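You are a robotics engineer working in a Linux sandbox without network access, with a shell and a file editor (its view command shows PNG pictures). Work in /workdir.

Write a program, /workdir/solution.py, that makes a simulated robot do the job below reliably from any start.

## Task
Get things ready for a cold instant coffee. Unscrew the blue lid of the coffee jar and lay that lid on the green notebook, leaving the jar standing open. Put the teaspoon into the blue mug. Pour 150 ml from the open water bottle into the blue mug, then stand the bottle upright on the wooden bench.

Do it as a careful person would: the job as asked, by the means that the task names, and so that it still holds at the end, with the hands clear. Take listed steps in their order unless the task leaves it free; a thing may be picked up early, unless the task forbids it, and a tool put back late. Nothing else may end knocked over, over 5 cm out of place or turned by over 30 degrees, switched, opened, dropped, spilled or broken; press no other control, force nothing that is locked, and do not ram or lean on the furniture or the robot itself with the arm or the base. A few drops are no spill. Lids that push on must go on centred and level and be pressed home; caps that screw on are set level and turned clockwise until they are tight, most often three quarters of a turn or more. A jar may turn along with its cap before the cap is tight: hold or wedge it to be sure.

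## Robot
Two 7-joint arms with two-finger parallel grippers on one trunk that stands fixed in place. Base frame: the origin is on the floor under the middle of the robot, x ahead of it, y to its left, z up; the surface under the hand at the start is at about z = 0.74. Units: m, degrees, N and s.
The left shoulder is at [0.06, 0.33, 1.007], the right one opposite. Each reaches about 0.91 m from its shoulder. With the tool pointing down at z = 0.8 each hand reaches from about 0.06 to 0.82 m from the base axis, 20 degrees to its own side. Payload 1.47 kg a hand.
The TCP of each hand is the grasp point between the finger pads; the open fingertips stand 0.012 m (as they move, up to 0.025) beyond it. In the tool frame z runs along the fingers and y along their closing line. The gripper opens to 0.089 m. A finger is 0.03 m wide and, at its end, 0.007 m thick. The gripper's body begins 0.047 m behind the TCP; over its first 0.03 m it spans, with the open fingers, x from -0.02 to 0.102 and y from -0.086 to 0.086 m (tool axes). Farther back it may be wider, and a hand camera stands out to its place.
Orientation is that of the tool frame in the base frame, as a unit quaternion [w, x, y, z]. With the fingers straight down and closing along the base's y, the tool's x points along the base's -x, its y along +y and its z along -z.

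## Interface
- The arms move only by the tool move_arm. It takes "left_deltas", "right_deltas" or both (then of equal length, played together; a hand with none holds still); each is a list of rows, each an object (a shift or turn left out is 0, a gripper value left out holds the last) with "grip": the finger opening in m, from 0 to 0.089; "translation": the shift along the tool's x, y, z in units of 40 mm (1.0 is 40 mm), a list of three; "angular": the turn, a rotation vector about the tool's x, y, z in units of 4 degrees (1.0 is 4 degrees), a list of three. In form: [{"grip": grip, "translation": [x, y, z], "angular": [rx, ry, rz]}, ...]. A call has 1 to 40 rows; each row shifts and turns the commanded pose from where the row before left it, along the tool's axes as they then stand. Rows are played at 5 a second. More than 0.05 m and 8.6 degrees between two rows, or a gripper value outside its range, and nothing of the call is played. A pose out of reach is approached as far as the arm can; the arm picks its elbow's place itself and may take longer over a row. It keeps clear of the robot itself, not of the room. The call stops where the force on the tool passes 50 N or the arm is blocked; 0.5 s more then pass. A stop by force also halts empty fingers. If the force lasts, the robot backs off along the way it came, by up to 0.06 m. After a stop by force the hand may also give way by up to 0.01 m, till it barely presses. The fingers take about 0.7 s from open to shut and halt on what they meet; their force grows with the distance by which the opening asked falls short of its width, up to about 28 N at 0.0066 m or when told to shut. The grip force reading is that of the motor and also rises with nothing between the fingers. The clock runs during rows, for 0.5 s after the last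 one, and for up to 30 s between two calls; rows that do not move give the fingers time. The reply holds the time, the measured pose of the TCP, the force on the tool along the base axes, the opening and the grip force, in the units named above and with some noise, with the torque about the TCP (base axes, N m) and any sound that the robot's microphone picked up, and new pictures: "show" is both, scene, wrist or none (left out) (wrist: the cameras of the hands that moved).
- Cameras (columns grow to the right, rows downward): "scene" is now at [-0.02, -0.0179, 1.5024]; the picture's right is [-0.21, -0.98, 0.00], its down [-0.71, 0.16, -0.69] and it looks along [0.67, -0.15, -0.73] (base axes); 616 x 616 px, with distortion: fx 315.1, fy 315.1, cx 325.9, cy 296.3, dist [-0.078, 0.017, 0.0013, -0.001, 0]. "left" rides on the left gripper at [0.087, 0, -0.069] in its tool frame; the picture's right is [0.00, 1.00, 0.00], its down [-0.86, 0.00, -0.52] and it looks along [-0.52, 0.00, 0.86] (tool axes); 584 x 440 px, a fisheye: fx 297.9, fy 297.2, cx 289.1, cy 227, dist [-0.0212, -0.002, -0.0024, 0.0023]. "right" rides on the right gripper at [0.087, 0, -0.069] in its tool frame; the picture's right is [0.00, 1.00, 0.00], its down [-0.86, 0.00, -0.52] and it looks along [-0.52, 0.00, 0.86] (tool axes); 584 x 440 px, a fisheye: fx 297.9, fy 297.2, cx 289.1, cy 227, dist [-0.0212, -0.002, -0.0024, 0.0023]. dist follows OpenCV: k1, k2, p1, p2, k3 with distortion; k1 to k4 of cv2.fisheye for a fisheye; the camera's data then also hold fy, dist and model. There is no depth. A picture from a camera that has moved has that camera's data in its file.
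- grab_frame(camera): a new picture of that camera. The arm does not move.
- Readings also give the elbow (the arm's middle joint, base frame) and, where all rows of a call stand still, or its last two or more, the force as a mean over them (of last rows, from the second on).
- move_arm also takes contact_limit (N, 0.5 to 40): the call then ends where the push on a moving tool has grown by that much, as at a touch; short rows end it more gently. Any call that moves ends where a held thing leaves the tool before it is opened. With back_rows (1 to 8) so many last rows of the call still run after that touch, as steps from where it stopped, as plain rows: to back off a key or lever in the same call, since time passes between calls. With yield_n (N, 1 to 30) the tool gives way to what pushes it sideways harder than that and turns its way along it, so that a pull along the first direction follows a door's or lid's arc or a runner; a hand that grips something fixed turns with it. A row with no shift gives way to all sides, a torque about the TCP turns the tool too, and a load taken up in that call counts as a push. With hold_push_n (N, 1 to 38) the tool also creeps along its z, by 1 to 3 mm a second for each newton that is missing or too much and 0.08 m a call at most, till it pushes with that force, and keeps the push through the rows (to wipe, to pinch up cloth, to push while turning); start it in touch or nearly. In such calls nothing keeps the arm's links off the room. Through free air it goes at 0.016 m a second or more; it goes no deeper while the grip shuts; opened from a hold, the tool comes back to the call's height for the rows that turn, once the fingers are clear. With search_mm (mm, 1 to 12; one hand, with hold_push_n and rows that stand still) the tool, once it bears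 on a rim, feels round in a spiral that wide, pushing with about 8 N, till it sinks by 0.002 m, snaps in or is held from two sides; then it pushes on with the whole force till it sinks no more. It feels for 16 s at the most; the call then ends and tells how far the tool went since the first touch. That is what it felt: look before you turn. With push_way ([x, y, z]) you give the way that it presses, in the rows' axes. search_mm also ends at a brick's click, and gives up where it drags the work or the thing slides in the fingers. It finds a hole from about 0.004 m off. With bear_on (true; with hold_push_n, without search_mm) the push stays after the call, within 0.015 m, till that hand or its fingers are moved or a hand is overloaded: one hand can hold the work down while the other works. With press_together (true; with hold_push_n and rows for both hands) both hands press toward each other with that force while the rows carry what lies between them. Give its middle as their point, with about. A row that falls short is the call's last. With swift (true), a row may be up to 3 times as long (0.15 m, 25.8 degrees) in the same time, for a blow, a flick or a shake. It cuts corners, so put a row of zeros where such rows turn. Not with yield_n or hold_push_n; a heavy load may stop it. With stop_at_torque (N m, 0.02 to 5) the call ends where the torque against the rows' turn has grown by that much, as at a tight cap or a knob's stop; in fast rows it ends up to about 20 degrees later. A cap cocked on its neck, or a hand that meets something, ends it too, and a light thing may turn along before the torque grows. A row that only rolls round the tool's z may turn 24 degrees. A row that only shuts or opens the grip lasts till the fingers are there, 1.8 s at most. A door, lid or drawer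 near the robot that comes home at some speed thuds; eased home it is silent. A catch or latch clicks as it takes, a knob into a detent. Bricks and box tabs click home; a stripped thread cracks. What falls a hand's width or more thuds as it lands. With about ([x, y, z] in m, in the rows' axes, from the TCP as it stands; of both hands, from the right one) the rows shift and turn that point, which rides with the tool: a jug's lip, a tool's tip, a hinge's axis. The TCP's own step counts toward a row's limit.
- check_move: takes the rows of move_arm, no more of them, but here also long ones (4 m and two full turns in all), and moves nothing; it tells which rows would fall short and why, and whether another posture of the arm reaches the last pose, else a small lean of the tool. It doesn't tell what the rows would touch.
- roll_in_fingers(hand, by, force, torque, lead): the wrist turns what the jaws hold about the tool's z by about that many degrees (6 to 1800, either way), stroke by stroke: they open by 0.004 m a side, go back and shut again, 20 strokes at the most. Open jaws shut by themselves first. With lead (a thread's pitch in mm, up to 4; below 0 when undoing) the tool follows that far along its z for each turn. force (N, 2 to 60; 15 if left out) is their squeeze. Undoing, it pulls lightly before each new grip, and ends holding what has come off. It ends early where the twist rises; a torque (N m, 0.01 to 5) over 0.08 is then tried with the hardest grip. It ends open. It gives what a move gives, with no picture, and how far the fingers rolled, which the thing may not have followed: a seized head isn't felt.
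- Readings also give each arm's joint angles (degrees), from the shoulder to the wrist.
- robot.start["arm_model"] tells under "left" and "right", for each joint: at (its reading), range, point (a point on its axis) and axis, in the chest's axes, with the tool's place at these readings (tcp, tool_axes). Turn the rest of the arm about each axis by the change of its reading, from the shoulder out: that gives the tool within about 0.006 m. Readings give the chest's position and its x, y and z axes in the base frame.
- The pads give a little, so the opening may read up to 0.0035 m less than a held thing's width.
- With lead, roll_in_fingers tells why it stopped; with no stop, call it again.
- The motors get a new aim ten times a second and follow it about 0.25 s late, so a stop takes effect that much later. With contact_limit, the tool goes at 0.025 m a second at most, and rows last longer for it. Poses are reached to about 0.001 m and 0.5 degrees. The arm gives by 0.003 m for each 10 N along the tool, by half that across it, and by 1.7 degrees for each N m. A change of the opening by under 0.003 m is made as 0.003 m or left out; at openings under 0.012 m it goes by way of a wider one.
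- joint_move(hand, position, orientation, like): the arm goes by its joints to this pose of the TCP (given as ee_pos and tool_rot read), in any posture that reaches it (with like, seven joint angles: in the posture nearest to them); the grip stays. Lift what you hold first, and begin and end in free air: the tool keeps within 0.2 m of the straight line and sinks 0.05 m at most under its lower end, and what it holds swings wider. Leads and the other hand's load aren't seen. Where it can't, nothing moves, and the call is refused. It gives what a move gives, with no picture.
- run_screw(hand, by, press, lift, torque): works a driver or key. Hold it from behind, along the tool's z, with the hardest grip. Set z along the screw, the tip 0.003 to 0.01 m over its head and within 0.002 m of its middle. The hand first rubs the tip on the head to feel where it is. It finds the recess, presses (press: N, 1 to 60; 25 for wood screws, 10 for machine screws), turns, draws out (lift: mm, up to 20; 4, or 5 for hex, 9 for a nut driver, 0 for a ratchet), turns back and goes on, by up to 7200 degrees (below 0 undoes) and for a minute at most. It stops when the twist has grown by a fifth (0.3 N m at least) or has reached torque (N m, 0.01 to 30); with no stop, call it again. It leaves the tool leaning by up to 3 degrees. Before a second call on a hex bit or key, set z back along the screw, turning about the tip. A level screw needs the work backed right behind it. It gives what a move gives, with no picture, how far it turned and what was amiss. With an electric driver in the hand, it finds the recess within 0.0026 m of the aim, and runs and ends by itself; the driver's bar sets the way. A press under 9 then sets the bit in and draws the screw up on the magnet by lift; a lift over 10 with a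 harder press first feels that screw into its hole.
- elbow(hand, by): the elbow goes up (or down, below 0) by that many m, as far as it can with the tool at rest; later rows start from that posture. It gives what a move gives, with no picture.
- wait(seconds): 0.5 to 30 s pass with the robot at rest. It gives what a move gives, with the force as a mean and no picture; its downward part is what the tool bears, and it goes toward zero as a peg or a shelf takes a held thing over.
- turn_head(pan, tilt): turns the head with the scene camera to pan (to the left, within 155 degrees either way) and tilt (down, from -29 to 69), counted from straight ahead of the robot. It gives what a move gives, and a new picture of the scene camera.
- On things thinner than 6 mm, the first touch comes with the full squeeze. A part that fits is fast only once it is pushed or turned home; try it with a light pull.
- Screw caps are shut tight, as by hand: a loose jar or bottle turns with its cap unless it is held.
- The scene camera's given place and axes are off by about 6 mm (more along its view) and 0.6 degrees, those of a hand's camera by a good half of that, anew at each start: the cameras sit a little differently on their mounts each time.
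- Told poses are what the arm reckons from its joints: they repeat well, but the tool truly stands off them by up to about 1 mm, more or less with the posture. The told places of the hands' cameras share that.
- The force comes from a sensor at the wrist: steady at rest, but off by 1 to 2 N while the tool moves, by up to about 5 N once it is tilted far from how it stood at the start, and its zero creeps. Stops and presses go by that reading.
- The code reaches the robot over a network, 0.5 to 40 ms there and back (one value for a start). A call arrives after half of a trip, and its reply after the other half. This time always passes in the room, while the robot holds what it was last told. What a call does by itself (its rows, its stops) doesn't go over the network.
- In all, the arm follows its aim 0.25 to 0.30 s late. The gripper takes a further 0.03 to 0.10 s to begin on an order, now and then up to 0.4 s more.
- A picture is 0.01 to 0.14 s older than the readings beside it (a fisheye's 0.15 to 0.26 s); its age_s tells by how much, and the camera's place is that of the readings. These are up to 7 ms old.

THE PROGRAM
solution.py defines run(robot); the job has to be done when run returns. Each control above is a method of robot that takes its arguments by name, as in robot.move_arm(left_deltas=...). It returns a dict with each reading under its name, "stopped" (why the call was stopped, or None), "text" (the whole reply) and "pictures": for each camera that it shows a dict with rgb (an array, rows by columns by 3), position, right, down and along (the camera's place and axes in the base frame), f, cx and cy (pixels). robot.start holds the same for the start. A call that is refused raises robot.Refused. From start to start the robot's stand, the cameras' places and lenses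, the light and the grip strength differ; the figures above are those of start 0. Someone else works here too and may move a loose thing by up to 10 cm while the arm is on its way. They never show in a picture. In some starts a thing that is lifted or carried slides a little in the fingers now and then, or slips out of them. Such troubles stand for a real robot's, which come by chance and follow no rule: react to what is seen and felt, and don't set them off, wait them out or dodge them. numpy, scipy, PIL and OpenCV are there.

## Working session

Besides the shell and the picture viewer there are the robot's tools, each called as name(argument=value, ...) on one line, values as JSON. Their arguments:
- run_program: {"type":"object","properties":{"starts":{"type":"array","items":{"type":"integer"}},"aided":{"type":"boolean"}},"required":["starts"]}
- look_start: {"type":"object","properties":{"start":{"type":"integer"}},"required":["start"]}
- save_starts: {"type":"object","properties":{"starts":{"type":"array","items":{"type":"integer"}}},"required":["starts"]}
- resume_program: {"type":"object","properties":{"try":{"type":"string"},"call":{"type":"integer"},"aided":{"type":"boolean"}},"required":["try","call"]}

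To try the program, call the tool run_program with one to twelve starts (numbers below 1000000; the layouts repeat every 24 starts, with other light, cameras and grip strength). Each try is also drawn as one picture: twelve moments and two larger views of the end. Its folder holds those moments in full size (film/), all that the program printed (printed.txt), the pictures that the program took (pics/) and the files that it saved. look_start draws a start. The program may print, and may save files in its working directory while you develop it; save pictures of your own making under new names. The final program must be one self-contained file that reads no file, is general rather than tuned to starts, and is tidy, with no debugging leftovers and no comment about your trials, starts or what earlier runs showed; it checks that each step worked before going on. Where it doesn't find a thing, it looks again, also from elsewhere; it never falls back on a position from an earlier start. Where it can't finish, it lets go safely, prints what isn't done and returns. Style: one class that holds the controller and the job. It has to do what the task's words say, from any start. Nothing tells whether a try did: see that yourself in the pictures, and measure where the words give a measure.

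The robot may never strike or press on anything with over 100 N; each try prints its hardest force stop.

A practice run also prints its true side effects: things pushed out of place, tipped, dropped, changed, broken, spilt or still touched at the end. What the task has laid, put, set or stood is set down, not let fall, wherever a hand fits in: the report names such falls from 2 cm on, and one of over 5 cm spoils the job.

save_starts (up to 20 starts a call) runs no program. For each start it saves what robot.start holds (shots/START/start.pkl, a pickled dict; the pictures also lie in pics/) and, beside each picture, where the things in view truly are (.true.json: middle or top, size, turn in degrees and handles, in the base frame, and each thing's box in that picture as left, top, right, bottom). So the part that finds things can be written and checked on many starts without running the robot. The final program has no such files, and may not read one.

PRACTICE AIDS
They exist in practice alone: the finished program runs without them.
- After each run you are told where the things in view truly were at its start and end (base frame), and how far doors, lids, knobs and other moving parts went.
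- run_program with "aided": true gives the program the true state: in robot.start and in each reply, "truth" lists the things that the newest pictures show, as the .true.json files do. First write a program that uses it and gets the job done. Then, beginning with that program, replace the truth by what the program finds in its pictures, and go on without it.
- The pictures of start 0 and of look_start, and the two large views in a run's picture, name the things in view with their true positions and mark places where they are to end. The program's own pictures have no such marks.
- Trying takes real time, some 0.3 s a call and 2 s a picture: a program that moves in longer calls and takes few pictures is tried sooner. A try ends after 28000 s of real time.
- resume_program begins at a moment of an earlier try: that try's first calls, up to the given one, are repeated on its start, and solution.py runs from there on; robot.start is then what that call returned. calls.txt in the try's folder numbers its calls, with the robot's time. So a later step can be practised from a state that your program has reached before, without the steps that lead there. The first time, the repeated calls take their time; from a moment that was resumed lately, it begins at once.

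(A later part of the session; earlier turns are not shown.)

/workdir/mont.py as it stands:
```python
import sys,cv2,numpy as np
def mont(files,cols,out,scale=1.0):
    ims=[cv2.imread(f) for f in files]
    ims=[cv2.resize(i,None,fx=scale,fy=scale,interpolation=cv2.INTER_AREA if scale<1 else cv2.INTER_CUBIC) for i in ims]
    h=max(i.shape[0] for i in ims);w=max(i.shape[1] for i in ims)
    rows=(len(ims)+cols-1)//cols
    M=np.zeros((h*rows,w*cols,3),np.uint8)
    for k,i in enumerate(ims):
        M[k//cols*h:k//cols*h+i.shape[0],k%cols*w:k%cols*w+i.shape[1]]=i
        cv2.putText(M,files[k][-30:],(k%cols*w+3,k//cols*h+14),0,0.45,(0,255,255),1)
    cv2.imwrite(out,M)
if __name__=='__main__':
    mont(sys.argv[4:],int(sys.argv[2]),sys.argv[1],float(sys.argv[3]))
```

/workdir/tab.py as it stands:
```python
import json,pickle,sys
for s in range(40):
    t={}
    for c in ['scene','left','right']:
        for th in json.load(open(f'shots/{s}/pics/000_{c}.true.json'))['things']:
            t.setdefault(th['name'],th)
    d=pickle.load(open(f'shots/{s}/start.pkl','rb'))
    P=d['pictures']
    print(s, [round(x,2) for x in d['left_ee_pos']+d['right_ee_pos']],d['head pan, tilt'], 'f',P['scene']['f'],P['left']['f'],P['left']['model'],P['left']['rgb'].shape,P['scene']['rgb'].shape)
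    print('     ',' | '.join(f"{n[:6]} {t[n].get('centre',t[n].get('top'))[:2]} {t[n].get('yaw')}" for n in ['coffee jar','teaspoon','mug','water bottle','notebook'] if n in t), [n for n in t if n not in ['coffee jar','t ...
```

```bash
cd /workdir; sed -i "s/d\['head pan, tilt'\]/d.get('head pan, tilt')/" tab.py; python3 tab.py | tail -32; python3 -c "
import pickle
for s in (24,25,26):
  d=pickle.load(open(f'shots/{s}/start.pkl','rb'))
  print(d['text']); print(list(d))
  for c,p in d['pictures'].items(): print(c,{a:(b if a!='rgb' else b.shape) for a,b in p.items()})
"; python3 mont.py v/a.png 3 1 shots/{24,25,26,27,28,29}/pics/000_scene.png
```

```text
24 [0.37, 0.12, 1.17, 0.36, -0.16, 1.12] None f 791.2 297.9 fisheye (440, 584, 3) (616, 616, 3)
      coffee [0.34, -0.03] -90.0 | teaspo [0.33, 0.15] -90.0 | mug [0.35, -0.218] -90.0 | water  [0.54, -0.05] -90.0 | notebo [0.58, -0.23] -90.0 []
25 [0.33, 0.21, 1.16, 0.38, -0.1, 1.11] [-3.9, 48.2] f 341.8 297.9 fisheye (440, 584, 3) (616, 616, 3)
      coffee [0.34, 0.07] -90.0 | teaspo [0.33, 0.25] -90.0 | mug [0.35, -0.118] -90.0 | water  [0.54, 0.05] -90.0 | notebo [0.58, -0.13] -90.0 []
26 [0.36, 0.16, 1.15, 0.43, -0.17, 1.07] [-14.1, 63.5] f 314.5 297.9 fisheye (440, 584, 3) (616, 616, 3)
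      coffee [0.34, 0.02] -90.0 | teaspo [0.33, 0.2] -90.0 | mug [0.35, -0.168] -90.0 | water  [0.54, 0.0] -90.0 | notebo [0.58, -0.18] -90.0 []
27 [0.38, 0.11, 1.13, 0.41, -0.21, 1.09] [-15.5, 54.4] f 344.1 297.9 fisheye (440, 584, 3) (616, 616, 3)
      coffee [0.34, -0.03] -90.0 | teaspo [0.33, 0.15] -90.0 | mug [0.35, -0.218] -90.0 | water  [0.54, -0.05] -90.0 | notebo [0.58, -0.23] -90.0 []
28 [0.38, 0.27, 1.09, 0.39, -0.07, 1.11] [-5.2, 46.9] f 335.7 297.9 fisheye (440, 584, 3) (616, 616, 3)
      coffee [0.34, 0.07] -90.0 | teaspo [0.33, 0.25] -90.0 | mug [0.35, -0.118] -90.0 | water  [0.54, 0.05] -90.0 | notebo [0.58, -0.13] -90.0 []
29 [0.36, 0.15, 1.16, 0.38, -0.11, 1.12] [-7.9, 59.3] f 334.3 297.9 fisheye (440, 584, 3) (616, 616, 3)
      coffee [0.34, 0.02] -90.0 | teaspo [0.33, 0.2] -90.0 | mug [0.35, -0.168] -90.0 | water  [0.54, 0.0] -90.0 | notebo [0.58, -0.18] -90.0 []
30 [0.38, 0.09, 1.12, 0.35, -0.19, 1.15] [-20.3, 55.3] f 307.6 297.9 fisheye (440, 584, 3) (616, 616, 3)
      coffee [0.34, -0.03] -90.0 | teaspo [0.33, 0.15] -90.0 | mug [0.35, -0.218] -90.0 | water  [0.54, -0.05] -90.0 []
31 [0.34, 0.19, 1.15, 0.37, -0.12, 1.09] [0.8, 53.8] f 268.2 297.9 fisheye (440, 584, 3) (616, 616, 3)
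      coffee [0.34, 0.07] -90.0 | teaspo [0.33, 0.25] -90.0 | mug [0.35, -0.118] -90.0 | water  [0.54, 0.05] -90.0 | notebo [0.58, -0.13] -90.0 []
32 [0.36, 0.14, 1.15, 0.35, -0.17, 1.14] [-9.6, 53.7] f 356.3 297.9 fisheye (440, 584, 3) (616, 616, 3)
      coffee [0.34, 0.02] -90.0 | teaspo [0.33, 0.2] -90.0 | mug [0.35, -0.168] -90.0 | water  [0.54, 0.0] -90.0 []
33 [0.37, 0.12, 1.1, 0.34, -0.2, 1.12] [-14.1, 49.0] f 287.2 297.9 fisheye (440, 584, 3) (616, 616, 3)
      coffee [0.34, -0.03] -90.0 | teaspo [0.33, 0.15] -90.0 | mug [0.35, -0.218] -90.0 | water  [0.54, -0.05] -90.0 | notebo [0.58, -0.23] -90.0 []
34 [0.41, 0.22, 1.09, 0.38, -0.11, 1.08] [-7.9, 53.6] f 328.6 297.9 fisheye (440, 584, 3) (616, 616, 3)
      coffee [0.34, 0.07] -90.0 | teaspo [0.33, 0.25] -90.0 | mug [0.35, -0.118] -90.0 | water  [0.54, 0.05] -90.0 | notebo [0.58, -0.13] -90.0 ['fn key socket']
35 [0.37, 0.14, 1.17, 0.42, -0.19, 1.08] [-11.5, 54.9] f 299.8 297.9 fisheye (440, 584, 3) (616, 616, 3)
      coffee [0.34, 0.02] -90.0 | teaspo [0.33, 0.2] -90.0 | mug [0.35, -0.168] -90.0 | water  [0.54, 0.0] -90.0 | notebo [0.58, -0.18] -90.0 []
36 [0.38, 0.11, 1.11, 0.35, -0.17, 1.14] [-14.6, 53.9] f 339.5 297.9 fisheye (440, 584, 3) (616, 616, 3)
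      coffee [0.34, -0.03] -90.0 | teaspo [0.33, 0.15] -90.0 | mug [0.35, -0.218] -90.0 | water  [0.54, -0.05] -90.0 []
37 [0.34, 0.2, 1.13, 0.39, -0.07, 1.1] [-5.6, 59.3] f 332.5 297.9 fisheye (440, 584, 3) (616, 616, 3)
      coffee [0.34, 0.07] -90.0 | teaspo [0.33, 0.25] -90.0 | mug [0.35, -0.118] -90.0 | water  [0.54, 0.05] -90.0 | notebo [0.58, -0.13] -90.0 []
38 [0.34, 0.2, 1.15, 0.37, -0.13, 1.14] [-12.2, 58.3] f 338.9 297.9 fisheye (440, 584, 3) (616, 616, 3)
      coffee [0.34, 0.02] -90.0 | teaspo [0.33, 0.2] -90.0 | mug [0.35, -0.168] -90.0 | water  [0.54, 0.0] -90.0 []
39 [0.35, 0.18, 1.14, 0.37, -0.12, 1.17] [-6.1, 58.6] f 324.3 297.9 fisheye (440, 584, 3) (616, 616, 3)
      coffee [0.34, 0.07] -90.0 | teaspo [0.33, 0.25] -90.0 | mug [0.35, -0.118] -90.0 | water  [0.54, 0.05] -90.0 []
time: 0.0
left_ee_pos: [0.3722, 0.1222, 1.1675]
left_tool_rot: [0.0, 0.001, 1.0, 0.0]
left_ft_force: [0.0, 0.0, 0.0]
left_ft_torque: [0.0, 0.0, 0.0]
left_finger_gap: 0.0888
left_grip_force: 0.0
left_joint angles: [56.8, -17.8, -18.0, 100.9, -5.5, 96.1, -141.0]
left_elbow: [0.0509, 0.374, 1.3009]
right_ee_pos: [0.36, -0.1551, 1.1232]
right_tool_rot: [0.0, 0.001, 1.0, 0.0]
right_ft_force: [0.0, 0.0, 0.0]
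right_ft_torque: [0.0, 0.0, 0.0]
right_finger_gap: 0.0888
right_grip_force: 0.1
right_joint angles: [61.9, -26.9, -23.0, 114.4, -10.2, 90.6, -138.9]
right_elbow: [0.0361, -0.4189, 1.2901]
chest position: [-0.0001, -0.0002, 1.0069]
chest axes: [[1.0, -0.0002, 0.0], [0.0002, 1.0, 0.0], [0.0, 0.0, 1.0]]
['stopped', 'text', 'time', 'left_ee_pos', 'left_tool_rot', 'left_ft_force', 'left_ft_torque', 'left_finger_gap', 'left_grip_force', 'left_joint angles', 'left_elbow', 'right_ee_pos', 'right_tool_rot', 'right_ft_force', 'right_ft_torque', 'right_finger_gap', 'right_grip_force', 'right_joint angles', 'right_elbow', 'chest position', 'chest axes', 'pictures', 'arm_model']
scene {'position': array([-0.4013, -1.382 ,  1.1913]), 'right': array([ 0.8485, -0.5292,  0.    ]), 'down': array([-0.0797, -0.1277, -0.9886]), 'along': array([ 0.5231,  0.8389, -0.1505]), 'f': 791.2, 'cx': 325.9, 'cy': 296.3, 'fy': 791.0, 'dist': array([-0.078 ,  0.017 ,  0.0013, -0.001 ,  0.    ]), 'model': 'radial', 'age_s': 0.059, 'rgb': (616, 616, 3)}
right {'position': array([ 0.2734, -0.1537,  1.1922]), 'right': array([1.e-04, 1.e+00, 4.e-04]), 'down': array([ 8.558e-01, -3.000e-04,  5.173e-01]), 'along': array([ 5.173e-01,  2.000e-04, -8.558e-01]), 'f': 297.9, 'cx': 289.1, 'cy': 227.0, 'fy': 297.2, 'dist': array([-0.0212, -0.002 , -0.0024,  0.0023]), 'model': 'fisheye', 'age_s': 0.205, 'rgb': (440, 584, 3)}
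left {'position': array([0.2852, 0.1215, 1.2367]), 'right': array([1.0e-04, 1.0e+00, 1.7e-03]), 'down': array([ 0.8561, -0.001 ,  0.5168]), 'along': array([ 0.5168,  0.0014, -0.8561]), 'f': 297.9, 'cx': 289.1, 'cy': 227.0, 'fy': 297.2, 'dist': array([-0.0212, -0.002 , -0.0024,  0.0023]), 'model': 'fisheye', 'age_s': 0.252, 'rgb': (440, 584, 3)}
time: 0.0
left_ee_pos: [0.329, 0.2122, 1.1559]
left_tool_rot: [0.0, 0.0, 1.0, 0.0]
left_ft_force: [0.0, 0.0, 0.0]
left_ft_torque: [0.0, 0.0, 0.0]
left_finger_gap: 0.0887
left_grip_force: 0.0
left_joint angles: [67.3, -38.3, -25.7, 114.4, -15.9, 100.6, -136.4]
left_elbow: [0.0251, 0.4719, 1.2659]
right_ee_pos: [0.3777, -0.1035, 1.1082]
right_tool_rot: [0.0, 0.0, 1.0, 0.0]
right_ft_force: [0.0, 0.0, 0.0]
right_ft_torque: [0.0, 0.0, 0.0]
right_finger_gap: 0.0887
right_grip_force: 0.0
right_joint angles: [49.5, -16.9, -11.5, 110.7, -3.4, 85.9, -141.3]
right_elbow: [0.045, -0.364, 1.3021]
chest position: [-0.0001, 0.0, 1.0069]
chest axes: [[1.0, 0.0, 0.0], [0.0, 1.0, 0.0], [0.0, 0.0, 1.0]]
head pan, tilt: [-3.9, 48.2]
['stopped', 'text', 'time', 'left_ee_pos', 'left_tool_rot', 'left_ft_force', 'left_ft_torque', 'left_finger_gap', 'left_grip_force', 'left_joint angles', 'left_elbow', 'right_ee_pos', 'right_tool_rot', 'right_ft_force', 'right_ft_torque', 'right_finger_gap', 'right_grip_force', 'right_joint angles', 'right_elbow', 'chest position', 'chest axes', 'head pan, tilt', 'pictures', 'arm_model']
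scene {'position': array([-0.0197, -0.0056,  1.5003]), 'right': array([-0.0685, -0.9977,  0.    ]), 'down': array([-0.7437,  0.0511, -0.6666]), 'along': array([ 0.665 , -0.0457, -0.7454]), 'f': 341.8, 'cx': 325.9, 'cy': 296.3, 'fy': 341.7, 'dist': array([-0.078 ,  0.017 ,  0.0013, -0.001 ,  0.    ]), 'model': 'radial', 'age_s': 0.02, 'rgb': (616, 616, 3)}
right {'position': array([ 0.2911, -0.1025,  1.1775]), 'right': array([7.e-04, 1.e+00, 5.e-04]), 'down': array([ 0.8551, -0.0009,  0.5184]), 'along': array([ 5.184e-01,  1.000e-04, -8.551e-01]), 'f': 297.9, 'cx': 289.1, 'cy': 227.0, 'fy': 297.2, 'dist': array([-0.0212, -0.002 , -0.0024,  0.0023]), 'model': 'fisheye', 'age_s': 0.223, 'rgb': (440, 584, 3)}
left {'position': array([0.2423, 0.2112, 1.2251]), 'right': array([ 9.e-04,  1.e+00, -1.e-04]), 'down': array([ 8.552e-01, -7.000e-04,  5.183e-01]), 'along': array([ 5.183e-01, -6.000e-04, -8.552e-01]), 'f': 297.9, 'cx': 289.1, 'cy': 227.0, 'fy': 297.2, 'dist': array([-0.0212, -0.002 , -0.0024,  0.0023]), 'model': 'fisheye', 'age_s': 0.25, 'rgb': (440, 584, 3)}
time: 0.0
left_ee_pos: [0.358, 0.1582, 1.1501]
left_tool_rot: [0.0, 0.0, 1.0, 0.0]
left_ft_force: [0.0, 0.0, 0.0]
left_ft_torque: [0.0, 0.0, 0.0]
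left_finger_gap: 0.0888
left_grip_force: 0.1
left_joint angles: [68.8, -27.6, -27.1, 109.3, -12.3, 95.6, -136.8]
left_elbow: [0.0482, 0.427, 1.2881]
right_ee_pos: [0.4314, -0.1672, 1.0704]
right_tool_rot: [0.0, 0.0, 1.0, 0.0]
right_ft_force: [0.0, 0.0, 0.0]
right_ft_torque: [0.0, 0.0, 0.0]
right_finger_gap: 0.0888
right_grip_force: 0.1
right_joint angles: [82.8, -23.6, -48.2, 114.3, -17.5, 82.3, -140.6]
right_elbow: [0.0878, -0.42, 1.2892]
chest position: [0.0, -0.0, 1.0071]
chest axes: [[1.0, -0.0002, 0.0], [0.0002, 1.0, 0.0], [0.0, 0.0, 1.0]]
head pan, tilt: [-14.1, 63.5]
['stopped', 'text', 'time', 'left_ee_pos', 'left_tool_rot', 'left_ft_force', 'left_ft_torque', 'left_finger_gap', 'left_grip_force', 'left_joint angles', 'left_elbow', 'right_ee_pos', 'right_tool_rot', 'right_ft_force', 'right_ft_torque', 'right_finger_gap', 'right_grip_force', 'right_joint angles', 'right_elbow', 'chest position', 'chest axes', 'head pan, tilt', 'pictures', 'arm_model']
scene {'position': array([-0.0388, -0.0159,  1.4804]), 'right': array([-0.2442, -0.9697,  0.    ]), 'down': array([-0.868 ,  0.2186, -0.4459]), 'along': array([ 0.4324, -0.1089, -0.8951]), 'f': 314.5, 'cx': 325.9, 'cy': 296.3, 'fy': 314.4, 'dist': array([-0.078 ,  0.017 ,  0.0013, -0.001 ,  0.    ]), 'model': 'radial', 'age_s': 0.023, 'rgb': (616, 616, 3)}
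right {'position': array([ 0.3456, -0.1671,  1.1392]), 'right': array([-9.e-04,  1.e+00, -7.e-04]), 'down': array([0.8558, 0.0011, 0.5172]), 'along': array([ 5.172e-01, -1.000e-04, -8.558e-01]), 'f': 297.9, 'cx': 289.1, 'cy': 227.0, 'fy': 297.2, 'dist': array([-0.0212, -0.002 , -0.0024,  0.0023]), 'model': 'fisheye', 'age_s': 0.174, 'rgb': (440, 584, 3)}
left {'position': array([0.2707, 0.1581, 1.2195]), 'right': array([-2.0e-04,  1.0e+00, -1.3e-03]), 'down': array([0.8557, 0.0009, 0.5174]), 'along': array([ 0.5174, -0.001 , -0.8557]), 'f': 297.9, 'cx': 289.1, 'cy': 227.0, 'fy': 297.2, 'dist': array([-0.0212, -0.002 , -0.0024,  0.0023]), 'model': 'fisheye', 'age_s': 0.214, 'rgb': (440, 584, 3)}
```

View /workdir/v/a.png

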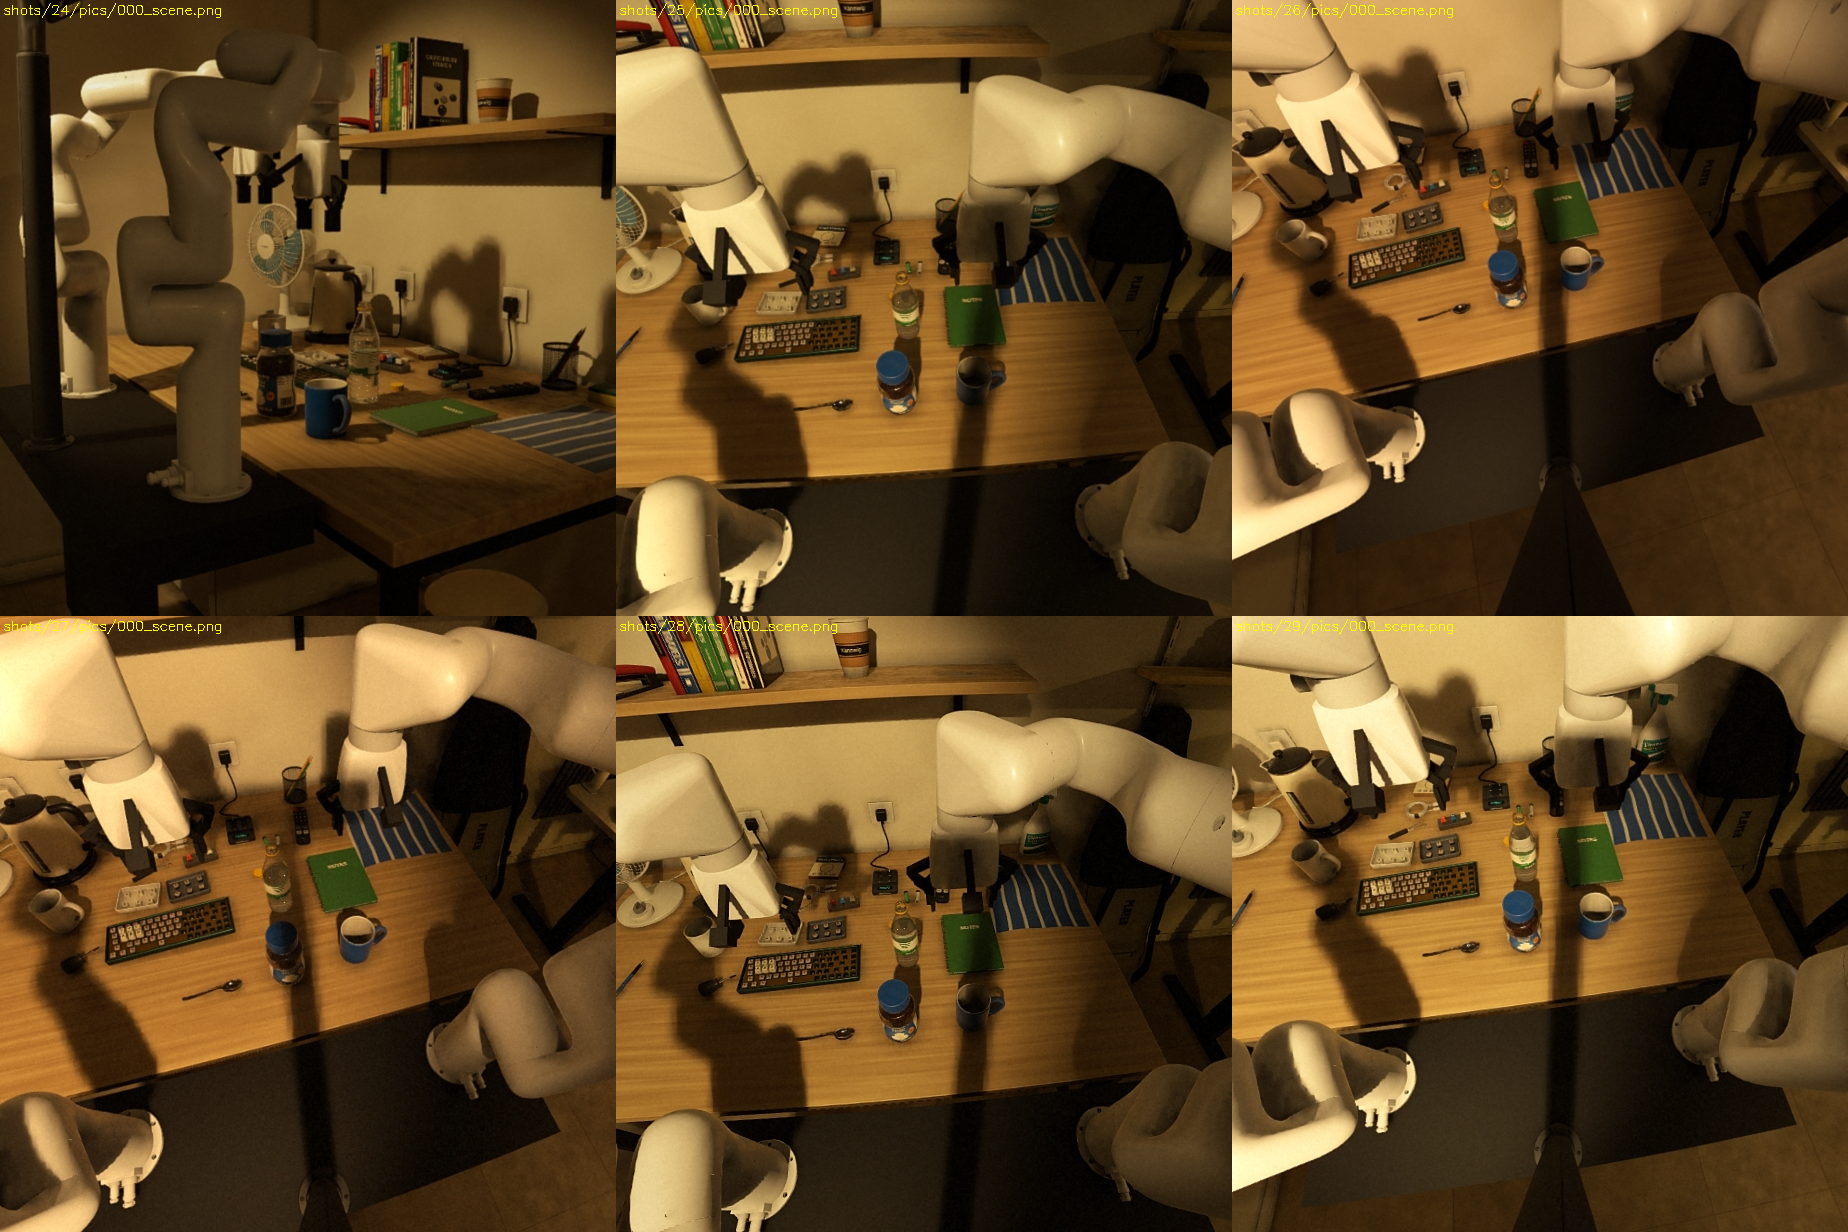

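save_starts(starts=[100,101,102,103,104,105,106,107,1000,1001,1002,1003,50001,50002,50003,50004,777777,777778,999998,999999])

```text
shots/100: start.pkl, pics/000_scene.true.json, pics/000_right.true.json, pics/000_left.true.json
shots/101: start.pkl, pics/000_scene.true.json, pics/000_right.true.json, pics/000_left.true.json
shots/102: start.pkl, pics/000_scene.true.json, pics/000_right.true.json, pics/000_left.true.json
shots/103: start.pkl, pics/000_scene.true.json, pics/000_right.true.json, pics/000_left.true.json
shots/104: start.pkl, pics/000_scene.true.json, pics/000_right.true.json, pics/000_left.true.json
shots/105: start.pkl, pics/000_scene.true.json, pics/000_right.true.json, pics/000_left.true.json
shots/106: start.pkl, pics/000_scene.true.json, pics/000_right.true.json, pics/000_left.true.json
shots/107: start.pkl, pics/000_scene.true.json, pics/000_right.true.json, pics/000_left.true.json
shots/1000: start.pkl, pics/000_scene.true.json, pics/000_right.true.json, pics/000_left.true.json
shots/1001: start.pkl, pics/000_scene.true.json, pics/000_right.true.json, pics/000_left.true.json
shots/1002: start.pkl, pics/000_scene.true.json, pics/000_right.true.json, pics/000_left.true.json
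shots/1003: start.pkl, pics/000_scene.true.json, pics/000_right.true.json, pics/000_left.true.json
shots/50001: start.pkl, pics/000_scene.true.json, pics/000_right.true.json, pics/000_left.true.json
shots/50002: start.pkl, pics/000_scene.true.json, pics/000_right.true.json, pics/000_left.true.json
shots/50003: start.pkl, pics/000_scene.true.json, pics/000_right.true.json, pics/000_left.true.json
shots/50004: start.pkl, pics/000_scene.true.json, pics/000_right.true.json, pics/000_left.true.json
shots/777777: start.pkl, pics/000_scene.true.json, pics/000_right.true.json, pics/000_left.true.json
shots/777778: start.pkl, pics/000_scene.true.json, pics/000_right.true.json, pics/000_left.true.json
shots/999998: start.pkl, pics/000_scene.true.json, pics/000_right.true.json, pics/000_left.true.json
shots/999999: start.pkl, pics/000_scene.true.json, pics/000_right.true.json, pics/000_left.true.json
```

```bash
cd /workdir; sed -i "s/for s in range(40):/for s in map(int,sys.argv[1:]):/" tab.py; python3 tab.py 100 101 102 103 104 105 106 107 1000 1001 1002 1003 50001 50002 50003 50004 777777 777778 999998 999999; python3 mont.py v/a.png 3 1 shots/{0,1,2,4,5,24}/pics/000_left.png shots/{0,1,2,4,5,24}/pics/000_right.png
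```

```text
100 [0.41, 0.31, 1.08, 0.37, -0.12, 1.13] [-1.6, 49.9] f 309.7 297.9 fisheye (440, 584, 3) (616, 616, 3)
      coffee [0.34, 0.07] -90.0 | teaspo [0.33, 0.25] -90.0 | mug [0.35, -0.118] -90.0 | water  [0.54, 0.05] -90.0 []
101 [0.36, 0.15, 1.11, 0.37, -0.14, 1.13] [-14.0, 59.7] f 345.5 297.9 fisheye (440, 584, 3) (616, 616, 3)
      coffee [0.34, 0.02] -90.0 | teaspo [0.33, 0.2] -90.0 | mug [0.35, -0.168] -90.0 | water  [0.54, 0.0] -90.0 | notebo [0.58, -0.18] -90.0 []
102 [0.37, 0.12, 1.15, 0.36, -0.16, 1.15] [-10.0, 53.7] f 271.8 297.9 fisheye (440, 584, 3) (616, 616, 3)
      coffee [0.34, -0.03] -90.0 | teaspo [0.33, 0.15] -90.0 | mug [0.35, -0.218] -90.0 | water  [0.54, -0.05] -90.0 []
103 [0.39, 0.25, 1.08, 0.37, -0.13, 1.11] [-4.8, 47.7] f 362.0 297.9 fisheye (440, 584, 3) (616, 616, 3)
      coffee [0.34, 0.07] -90.0 | teaspo [0.33, 0.25] -90.0 | mug [0.35, -0.118] -90.0 | water  [0.54, 0.05] -90.0 []
104 [0.35, 0.18, 1.15, 0.36, -0.16, 1.14] [-10.1, 53.4] f 316.3 297.9 fisheye (440, 584, 3) (616, 616, 3)
      coffee [0.34, 0.02] -90.0 | teaspo [0.33, 0.2] -90.0 | mug [0.35, -0.168] -90.0 | water  [0.54, 0.0] -90.0 []
105 [0.37, 0.12, 1.14, 0.36, -0.16, 1.09] None f 791.2 297.9 fisheye (440, 584, 3) (616, 616, 3)
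      coffee [0.34, -0.03] -90.0 | teaspo [0.33, 0.15] -90.0 | mug [0.35, -0.218] -90.0 | water  [0.54, -0.05] -90.0 | notebo [0.58, -0.23] -90.0 []
106 [0.38, 0.26, 1.09, 0.38, -0.09, 1.1] [-4.5, 59.1] f 293.5 297.9 fisheye (440, 584, 3) (616, 616, 3)
      coffee [0.34, 0.07] -90.0 | teaspo [0.33, 0.25] -90.0 | mug [0.35, -0.118] -90.0 | water  [0.54, 0.05] -90.0 | notebo [0.58, -0.13] -90.0 []
107 [0.36, 0.16, 1.17, 0.37, -0.14, 1.14] [-12.9, 49.4] f 355.5 297.9 fisheye (440, 584, 3) (616, 616, 3)
      coffee [0.34, 0.02] -90.0 | teaspo [0.33, 0.2] -90.0 | mug [0.35, -0.168] -90.0 | water  [0.54, 0.0] -90.0 []
1000 [0.43, 0.17, 1.07, 0.36, -0.15, 1.17] [-15.9, 51.1] f 283.2 297.9 fisheye (440, 584, 3) (616, 616, 3)
      coffee [0.34, 0.02] -90.0 | teaspo [0.33, 0.2] -90.0 | mug [0.35, -0.168] -90.0 | water  [0.54, 0.0] -90.0 ['left key socket', 'right key socket', 'fn key socket']
1001 [0.31, 0.23, 1.17, 0.38, -0.07, 1.14] [-8.1, 49.1] f 312.6 297.9 fisheye (440, 584, 3) (616, 616, 3)
      coffee [0.34, 0.07] -90.0 | teaspo [0.33, 0.25] -90.0 | mug [0.35, -0.118] -90.0 | water  [0.54, 0.05] -90.0 | notebo [0.58, -0.13] -90.0 []
1002 [0.35, 0.18, 1.17, 0.36, -0.15, 1.09] [-9.7, 48.1] f 305.4 297.9 fisheye (440, 584, 3) (616, 616, 3)
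      coffee [0.34, 0.02] -90.0 | teaspo [0.33, 0.2] -90.0 | mug [0.35, -0.168] -90.0 | water  [0.54, 0.0] -90.0 | notebo [0.58, -0.18] -90.0 []
1003 [0.36, 0.16, 1.15, 0.36, -0.14, 1.14] [-8.1, 52.6] f 330.1 297.9 fisheye (440, 584, 3) (616, 616, 3)
      coffee [0.34, 0.02] -90.0 | teaspo [0.33, 0.2] -90.0 | mug [0.35, -0.168] -90.0 | water  [0.54, 0.0] -90.0 []
50001 [0.37, 0.13, 1.17, 0.42, -0.2, 1.09] [-20.5, 64.9] f 289.7 297.9 fisheye (440, 584, 3) (616, 616, 3)
      coffee [0.34, -0.03] -90.0 | teaspo [0.33, 0.15] -90.0 | mug [0.35, -0.218] -90.0 | water  [0.54, -0.05] -90.0 | notebo [0.58, -0.23] -90.0 []
50002 [0.38, 0.27, 1.1, 0.37, -0.12, 1.16] [-6.3, 51.0] f 367.7 297.9 fisheye (440, 584, 3) (616, 616, 3)
      coffee [0.34, 0.07] -90.0 | teaspo [0.33, 0.25] -90.0 | mug [0.35, -0.118] -90.0 | water  [0.54, 0.05] -90.0 []
50003 [0.35, 0.17, 1.12, 0.36, -0.16, 1.1] [-12.8, 54.5] f 348.0 297.9 fisheye (440, 584, 3) (616, 616, 3)
      coffee [0.34, 0.02] -90.0 | teaspo [0.33, 0.2] -90.0 | mug [0.35, -0.168] -90.0 | water  [0.54, 0.0] -90.0 | notebo [0.58, -0.18] -90.0 []
50004 [0.38, 0.11, 1.13, 0.35, -0.18, 1.16] [-21.0, 63.1] f 266.9 297.9 fisheye (440, 584, 3) (616, 616, 3)
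      coffee [0.34, -0.03] -90.0 | teaspo [0.33, 0.15] -90.0 | mug [0.35, -0.218] -90.0 | water  [0.54, -0.05] -90.0 []
777777 [0.38, 0.09, 1.16, 0.36, -0.15, 1.08] [-11.5, 61.7] f 314.1 297.9 fisheye (440, 584, 3) (616, 616, 3)
      coffee [0.34, -0.03] -90.0 | teaspo [0.33, 0.15] -90.0 | mug [0.35, -0.218] -90.0 | water  [0.54, -0.05] -90.0 | notebo [0.58, -0.23] -90.0 []
777778 [0.33, 0.2, 1.13, 0.38, -0.08, 1.13] [-5.5, 47.9] f 371.0 297.9 fisheye (440, 584, 3) (616, 616, 3)
      coffee [0.34, 0.07] -90.0 | teaspo [0.33, 0.25] -90.0 | mug [0.35, -0.118] -90.0 | water  [0.54, 0.05] -90.0 | notebo [0.58, -0.13] -90.0 []
999998 [0.35, 0.17, 1.11, 0.36, -0.15, 1.14] [-11.7, 63.4] f 280.3 297.9 fisheye (440, 584, 3) (616, 616, 3)
      coffee [0.34, 0.02] -90.0 | teaspo [0.33, 0.2] -90.0 | mug [0.35, -0.168] -90.0 | water  [0.54, 0.0] -90.0 []
999999 [0.41, 0.21, 1.1, 0.39, -0.06, 1.07] [-6.8, 53.0] f 340.6 297.9 fisheye (440, 584, 3) (616, 616, 3)
      coffee [0.34, 0.07] -90.0 | teaspo [0.33, 0.25] -90.0 | mug [0.35, -0.118] -90.0 | water  [0.54, 0.05] -90.0 | notebo [0.58, -0.13] -90.0 []
```

View /workdir/v/a.png

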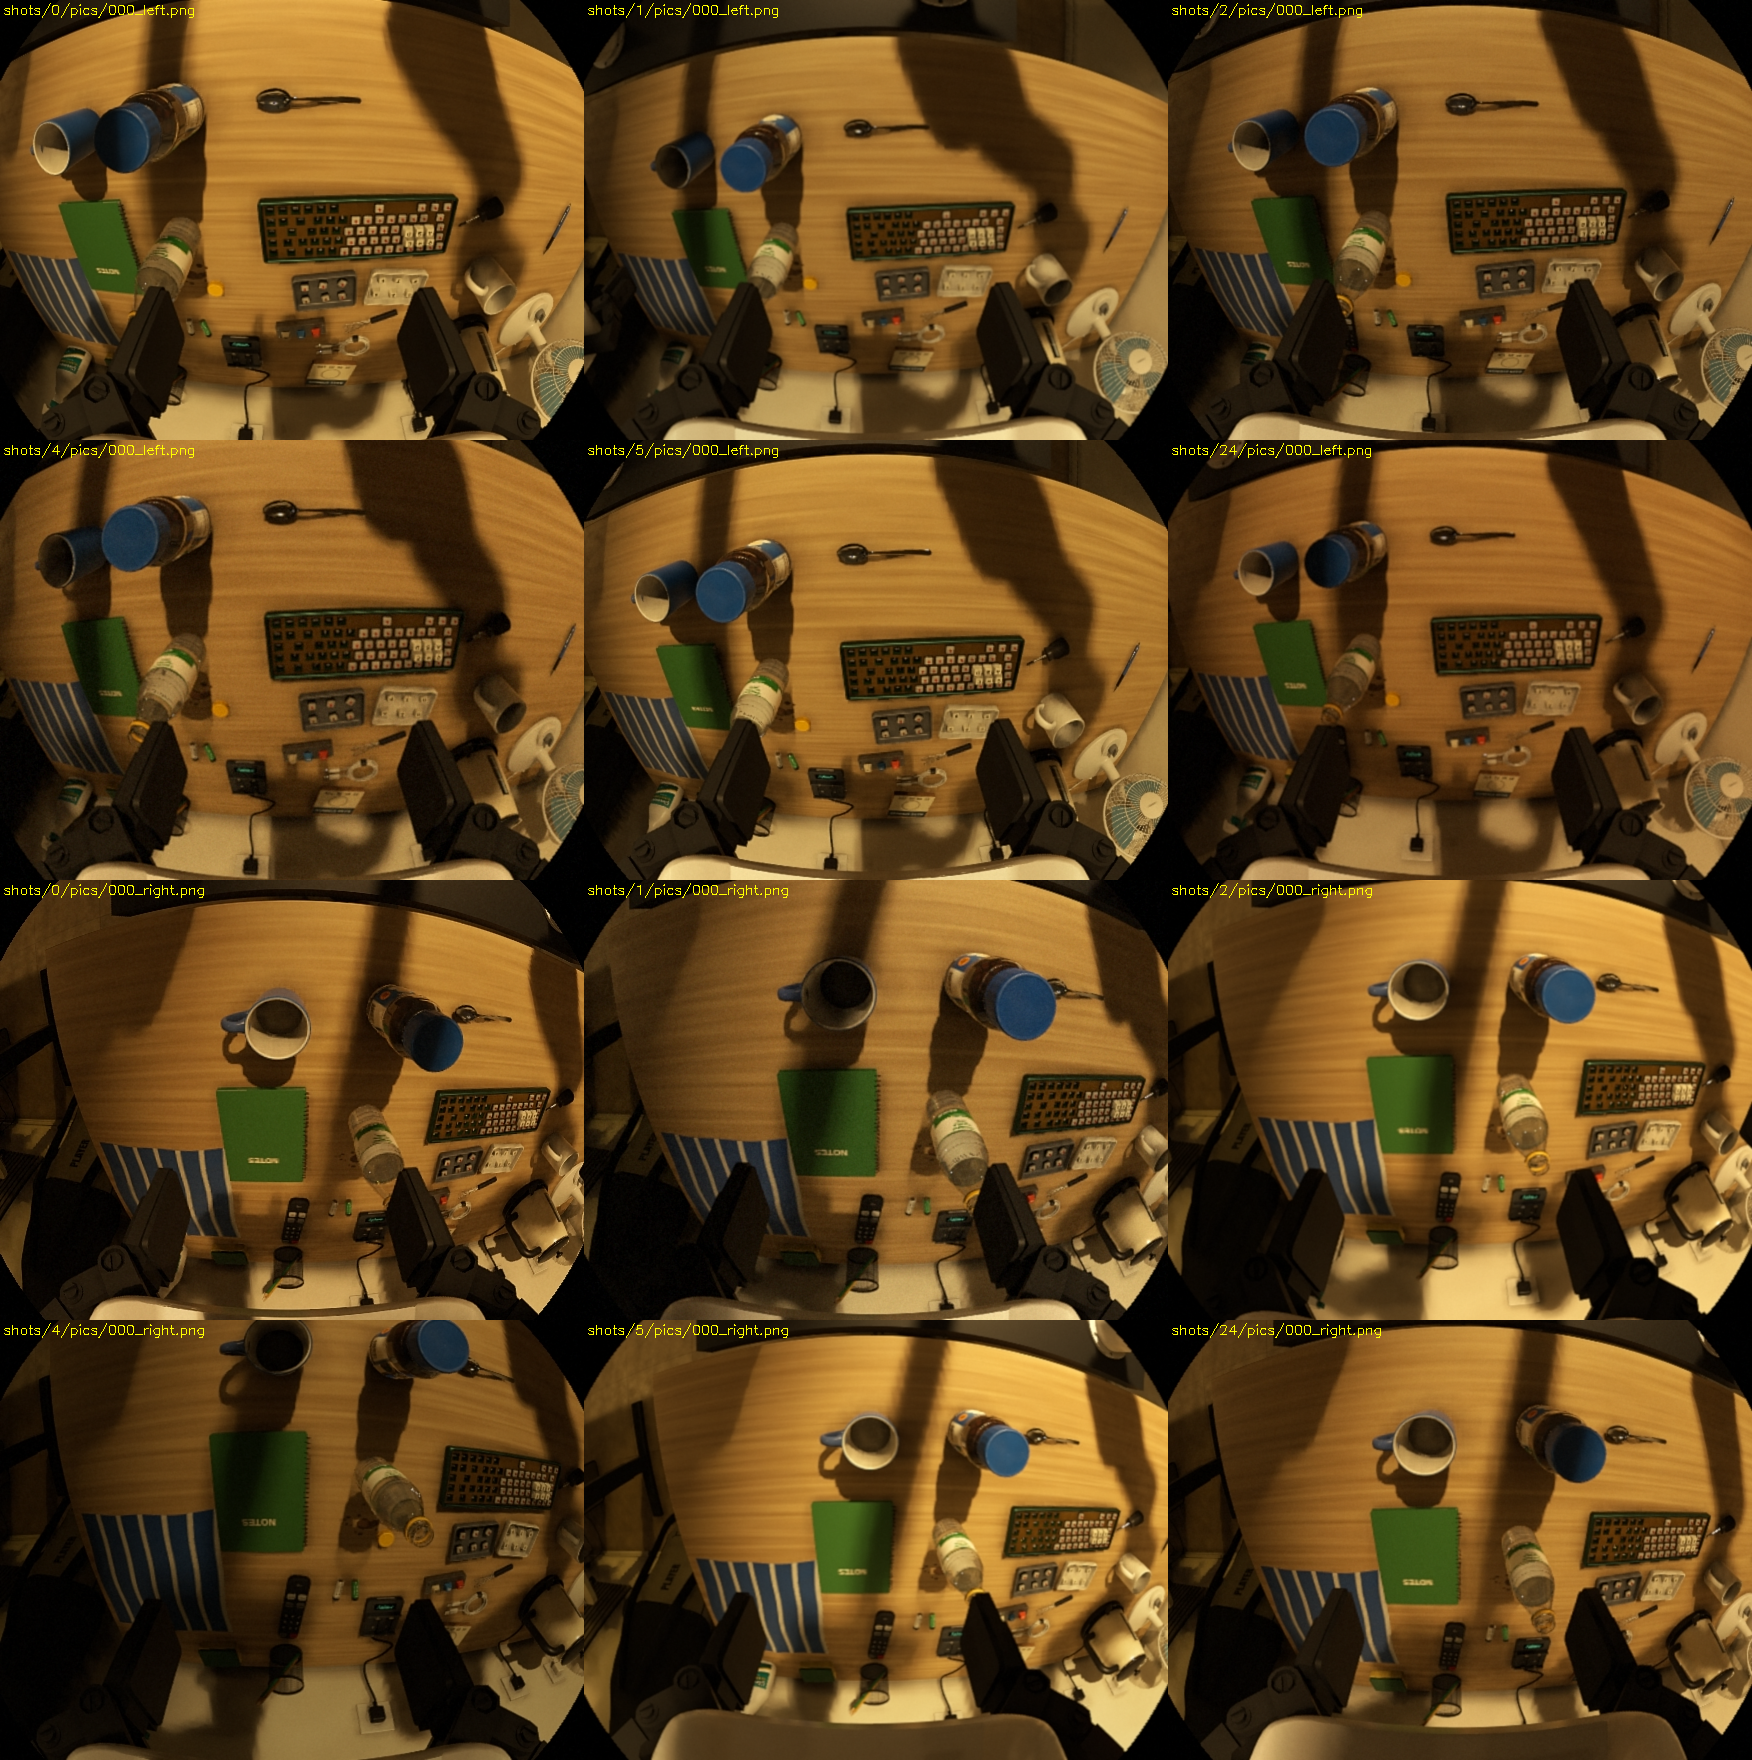

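```bash
cd /workdir; cat > base.py <<'E'
import numpy as np, cv2, pickle, os, sys, time
from scipy.spatial.transform import Rotation as Rot
np.set_printoptions(precision=4,suppress=True,linewidth=160)
def quat_R(q): return Rot.from_quat([q[1],q[2],q[3],q[0]]).as_matrix()
def R_quat(R):
    x,y,z,w=Rot.from_matrix(R).as_quat(); return [float(w),float(x),float(y),float(z)]
def rot(axis,deg): 
    a=np.array(axis,float); return Rot.from_rotvec(a/np.linalg.norm(a)*np.radians(deg)).as_matrix()
def frame(z,x):
    z=np.array(z,float);z/=np.linalg.norm(z);x=np.array(x,float);x=x-z*(x@z);x/=np.linalg.norm(x)
    return np.column_stack([x,np.cross(z,x),z])
DOWN=frame([0,0,-1],[-1,0,0])
def side(az,pitch=0):
    a=np.radians(az);p=np.radians(pitch)
    return frame([np.cos(a)*np.cos(p),np.sin(a)*np.cos(p),-np.sin(p)],[0,0,1])
class Arm:
    def __init__(s,m,chest,axes):
        C=np.array(axes).T
        s.at=np.array(m['at']);s.rng=np.array(m['range'])
        s.pt=np.array(m['point'])@C.T+chest; s.ax=np.array(m['axis'])@C.T; s.ax/=np.linalg.norm(s.ax,axis=1)[:,None]
        s.tcp=C@np.array(m['tcp'])+chest; s.R=Rot.from_matrix(C@np.array(m['tool_axes']).T).as_matrix()
    def fk(s,q):
        R=np.eye(3);t=np.zeros(3);P=[];A=[]
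        Rs=Rot.from_rotvec(s.ax*np.radians(q-s.at)[:,None]).as_matrix()
        for i in range(7):
            P.append(R@s.pt[i]+t);A.append(R@s.ax[i])
            t=t+R@(s.pt[i]-Rs[i]@s.pt[i]);R=R@Rs[i]
        return R@s.tcp+t,R@s.R,np.array(P),np.array(A)
    def ik(s,p,R,q0,it=60):
        q=np.array(q0,float)
        for _ in range(it):
            x,Q,P,A=s.fk(q)
            e=np.r_[p-x,0.3*Rot.from_matrix(R@Q.T).as_rotvec()]
            if np.linalg.norm(e)<2e-4: return q
            J=np.vstack([np.cross(A,x-P).T,0.3*A.T])
            dq=np.degrees(J.T@np.linalg.solve(J@J.T+1e-4*np.eye(6),e))
            dq*=min(1,15/np.abs(dq).max())
            q=np.clip(q+dq,s.rng[:,0]+3,s.rng[:,1]-3)
        return None
class Bot:
    def __init__(s,robot):
        s.r=robot;s.last=robot.start;s.n=0
    def pose(s,h): return np.array(s.last[h+'_ee_pos']),quat_R(s.last[h+'_tool_rot'])
    def call(s,name,**k):
        s.last=getattr(s.r,name)(**k);s.n+=1
        return s.last
    def rows(s,p,R,p1,R1,step=0.04,ang=7,grip=None):
        rv=Rot.from_matrix(R.T@R1).as_rotvec();n=int(max(1,np.ceil(np.linalg.norm(p1-p)/step),np.ceil(np.degrees(np.linalg.norm(rv))/ang)))
        out=[]
        for i in range(n):
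            Ri=R@Rot.from_rotvec(rv*i/n).as_matrix()
            row={'translation':list(map(float,Ri.T@(p1-p)/n/0.04)),'angular':list(map(float,np.degrees(rv)/n/4))}
            if grip is not None: row['grip']=grip
            out.append(row)
        return out
    def go(s,h,p1,R1=None,step=0.04,ang=7,grip=None,**k):
        p,R=s.pose(h)
        if R1 is None:R1=R
        rows=s.rows(p,R,np.array(p1,float),R1,step,ang,grip)
        for i in range(0,len(rows),40):
            r=s.call('move_arm',**{h+'_deltas':rows[i:i+40]},**k)
            if r['stopped']: print('STOP',r['stopped']);break
        p,R=s.pose(h)
        print(s.n,h,'at',p,'err',np.round((p-p1)*1000,1),round(np.degrees(Rot.from_matrix(R.T@R1).magnitude()),2),'q',r[h+'_joint angles'],'F',r[h+'_ft_force'],'T',r[h+'_ft_torque'],'gap',r[h+'_finger_gap'],'t',r['time'])
        return r
    def grip(s,h,g,**k):
        r=s.call('move_arm',**{h+'_deltas':[{'grip':g}]},**k)
        print(s.n,h,'grip',g,r[h+'_finger_gap'],r[h+'_grip_force'],'F',r[h+'_ft_force'],'T',r[h+'_ft_torque'],r['stopped']);return r
    def snap(s,c):
        r=s.r.grab_frame(camera=c);s.n+=1;return r
E
cat > k1.py <<'E'
from base import *
d=pickle.load(open('shots/0/start.pkl','rb'))
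arms={h:Arm(d['arm_model'][h],np.array(d['chest position']),d['chest axes']) for h in ('left','right')}
def path(h,wps,q=None):
    a=arms[h]
    if q is None:q=a.at.copy()
    p,R,_,_=a.fk(q)
    for p1,R1 in wps:
        p1=np.array(p1,float);rv=Rot.from_matrix(R.T@R1).as_rotvec()
        for i in range(1,21):
            q2=a.ik(p+(p1-p)*i/20,R@Rot.from_rotvec(rv*i/20).as_matrix(),q)
            if q2 is None: print('fail',i,q);return
            q=q2
        p,R,P,A=a.fk(q);print(h,p,q.round(0),'elbow',P[3],'wrist',P[4])
    return q
if __name__=='__main__':
  for y0 in (0,0.1):
    path('left',[([0.34,y0+0.1,1.0],frame([0,0,-1],[0,-1,0])),([0.34,y0+0.1,0.95],side(-90)),([0.34,y0+0.1,0.8],side(-90)),([0.34,y0-0.03,0.8],side(-90))])
    path('left',[([0.34,y0+0.1,1.0],frame([0,0,-1],[0.7,-0.7,0])),([0.27,y0+0.07,0.95],side(-55)),([0.27,y0+0.07,0.8],side(-55)),([0.34,y0-0.03,0.8],side(-55))])
    path('right',[([0.5,y0-0.2,1.0],frame([0,0,-1],[0,1,0])),([0.54,y0-0.17,0.95],side(90)),([0.54,y0-0.05,0.84],side(90)),([0.5,y0-0.2,0.9],side(90)),([0.46,y0-0.2,0.88],rot([0,1,0],-100)@side(90))])
E
python3 k1.py
```

```text
left [0.34   0.1001 1.    ] [ 28. -22.  10. 133.   4.  69. -54.] elbow [-0.0003  0.3521  1.2978] wrist [0.2783 0.1445 1.2467]
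left [0.34 0.1  0.95] [  66.   -7.  -70.  159.   84.   86. -156.] elbow [0.099  0.3642 1.3002] wrist [0.309  0.3467 1.0193]
fail 13 [  53.1016   34.208   -54.1114  152.7903   97.5603  116.4185 -171.7093]
left [0.34   0.1001 1.    ] [ 21. -23.  16. 133.   7.  69. -12.] elbow [-0.0085  0.3408  1.2966] wrist [0.2765 0.1419 1.2467]
fail 11 [ 42.3839 -54.7652   6.9193 176.5503  32.5751  14.9717 -28.7538]
right [ 0.5    -0.2001  0.9999] [ 48.  -4. -31. 115.  -2.  68. -72.] elbow [ 0.0973 -0.3287  1.3024] wrist [ 0.4277 -0.2237  1.2467]
right [ 0.54 -0.17  0.95] [  20.   32.  -36.  117.   91.  112. -145.] elbow [ 0.2519 -0.293   1.2315] wrist [ 0.4969 -0.4167  1.0126]
right [ 0.5399 -0.05    0.84  ] [  27.   46.  -25.  113.  105.  103. -153.] elbow [ 0.2874 -0.2408  1.177 ] wrist [ 0.5059 -0.2968  0.908 ]
right [ 0.4999 -0.2     0.9   ] [  17.   37.  -37.  121.   87.  115. -155.] elbow [ 0.2687 -0.2979  1.2167] wrist [ 0.4682 -0.4467  0.969 ]
fail 4 [  17.3662   36.5303  -37.1921  122.2155   86.4839  114.9188 -171.1503]
left [0.34 0.2  1.  ] [ 21. -33.   3. 142.   2.  72. -67.] elbow [-0.0506  0.3688  1.2807] wrist [0.27   0.2297 1.2467]
left [0.34 0.2  0.95] [  68.  -23.  -93.  155.   57.   81. -149.] elbow [0.0651 0.4594 1.2752] wrist [0.3004 0.4467 1.0149]
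left [0.34 0.2  0.8 ] [ 102.  -52. -133.  146.   42.   60. -160.] elbow [0.1519 0.57   1.1575] wrist [0.3136 0.4467 0.8712]
left [0.3399 0.07   0.8   ] [ 115.  -67. -123.  149.   61.   37. -170.] elbow [0.2174 0.5665 1.0962] wrist [0.3264 0.3168 0.8747]
left [0.34   0.2001 1.    ] [ 13. -34.  10. 142.   6.  72. -26.] elbow [-0.0592  0.3477  1.2793] wrist [0.2682 0.2251 1.2467]
fail 9 [ 20.9029 -68.9015  -2.9769 173.9386  22.1236  45.8369 -40.574 ]
right [ 0.5    -0.1001  0.9998] [ 54.   4. -27. 107.   2.  69. -64.] elbow [ 0.1202 -0.2881  1.2955] wrist [ 0.4316 -0.1333  1.2466]
right [ 0.54 -0.07  0.95] [  26.   29.  -28.  119.   99.  100. -144.] elbow [ 0.2338 -0.2711  1.2413] wrist [ 0.4954 -0.3167  1.0115]
right [0.5399 0.05   0.84  ] [  32.   46.  -18.  109.  113.   93. -151.] elbow [ 0.2764 -0.2124  1.174 ] wrist [ 0.5035 -0.1968  0.9067]
right [ 0.4999 -0.1     0.9   ] [  24.   32.  -29.  125.   96.  104. -153.] elbow [ 0.2464 -0.2734  1.232 ] wrist [ 0.4658 -0.3467  0.9679]
fail 4 [  24.8241   31.6196  -29.3986  126.4822   95.7371  103.8212 -169.0939]
```

```bash
cd /workdir; cat > mk.sh <<'E'
#!/bin/bash
cat base.py "$1" > solution.py
E
chmod +x mk.sh; cat > e1.py <<'E'
def run(robot):
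    b=Bot(robot)
    print(os.getcwd(), os.path.exists('/workdir/base.py'), [m for m in dir(robot) if not m.startswith('_')])
    print(type(robot.start['truth']), str(robot.start['truth'])[:600])
    for s in (0.5,0.5,2,2,5,5,10):
        r=b.call('wait',seconds=s); print(s,r['time'],r['left_ft_force'],r['right_ft_force'],r['right_ft_torque'])
    print(r['text'])
    y0=0.0
    b.go('right',[0.36,-0.2,1.0],DOWN,show='wrist')
    b.go('right',[0.42,-0.2,0.9],DOWN,show='wrist')
    b.go('right',[0.5,-0.2,1.0],frame([0,0,-1],[0,1,0]),show='wrist')
    print(b.call('move_arm',right_deltas=[{},{},{}])['text'])
    p,R=b.pose('right')
    print(robot.check_move(right_deltas=b.rows(p,R,np.array([0.54,-0.17,0.95]),side(90))))
    b.go('right',[0.54,-0.2,0.95],side(90),show='both')
    b.go('right',[0.54,-0.2,0.83],side(90),show='both')
    b.go('right',[0.54,-0.13,0.83],side(90),show='wrist')
    b.go('right',[0.54,-0.2,0.95],side(90))
    b.go('left',[0.36,0.15,0.95],DOWN,show='wrist')
    b.go('left',[0.33,0.17,0.82],frame([0,0,-1],[0,-1,0]),show='wrist')
    b.go('left',[0.34,0.14,0.95],side(-90),show='wrist')
    b.go('left',[0.34,0.14,0.81],side(-90),show='both')
    b.go('left',[0.34,0.06,0.81],side(-90),show='both')
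    r=robot.grab_frame(camera='left'); print(list(r), r.get('text'))
E
./mk.sh e1.py
```

```text
(no output)
```

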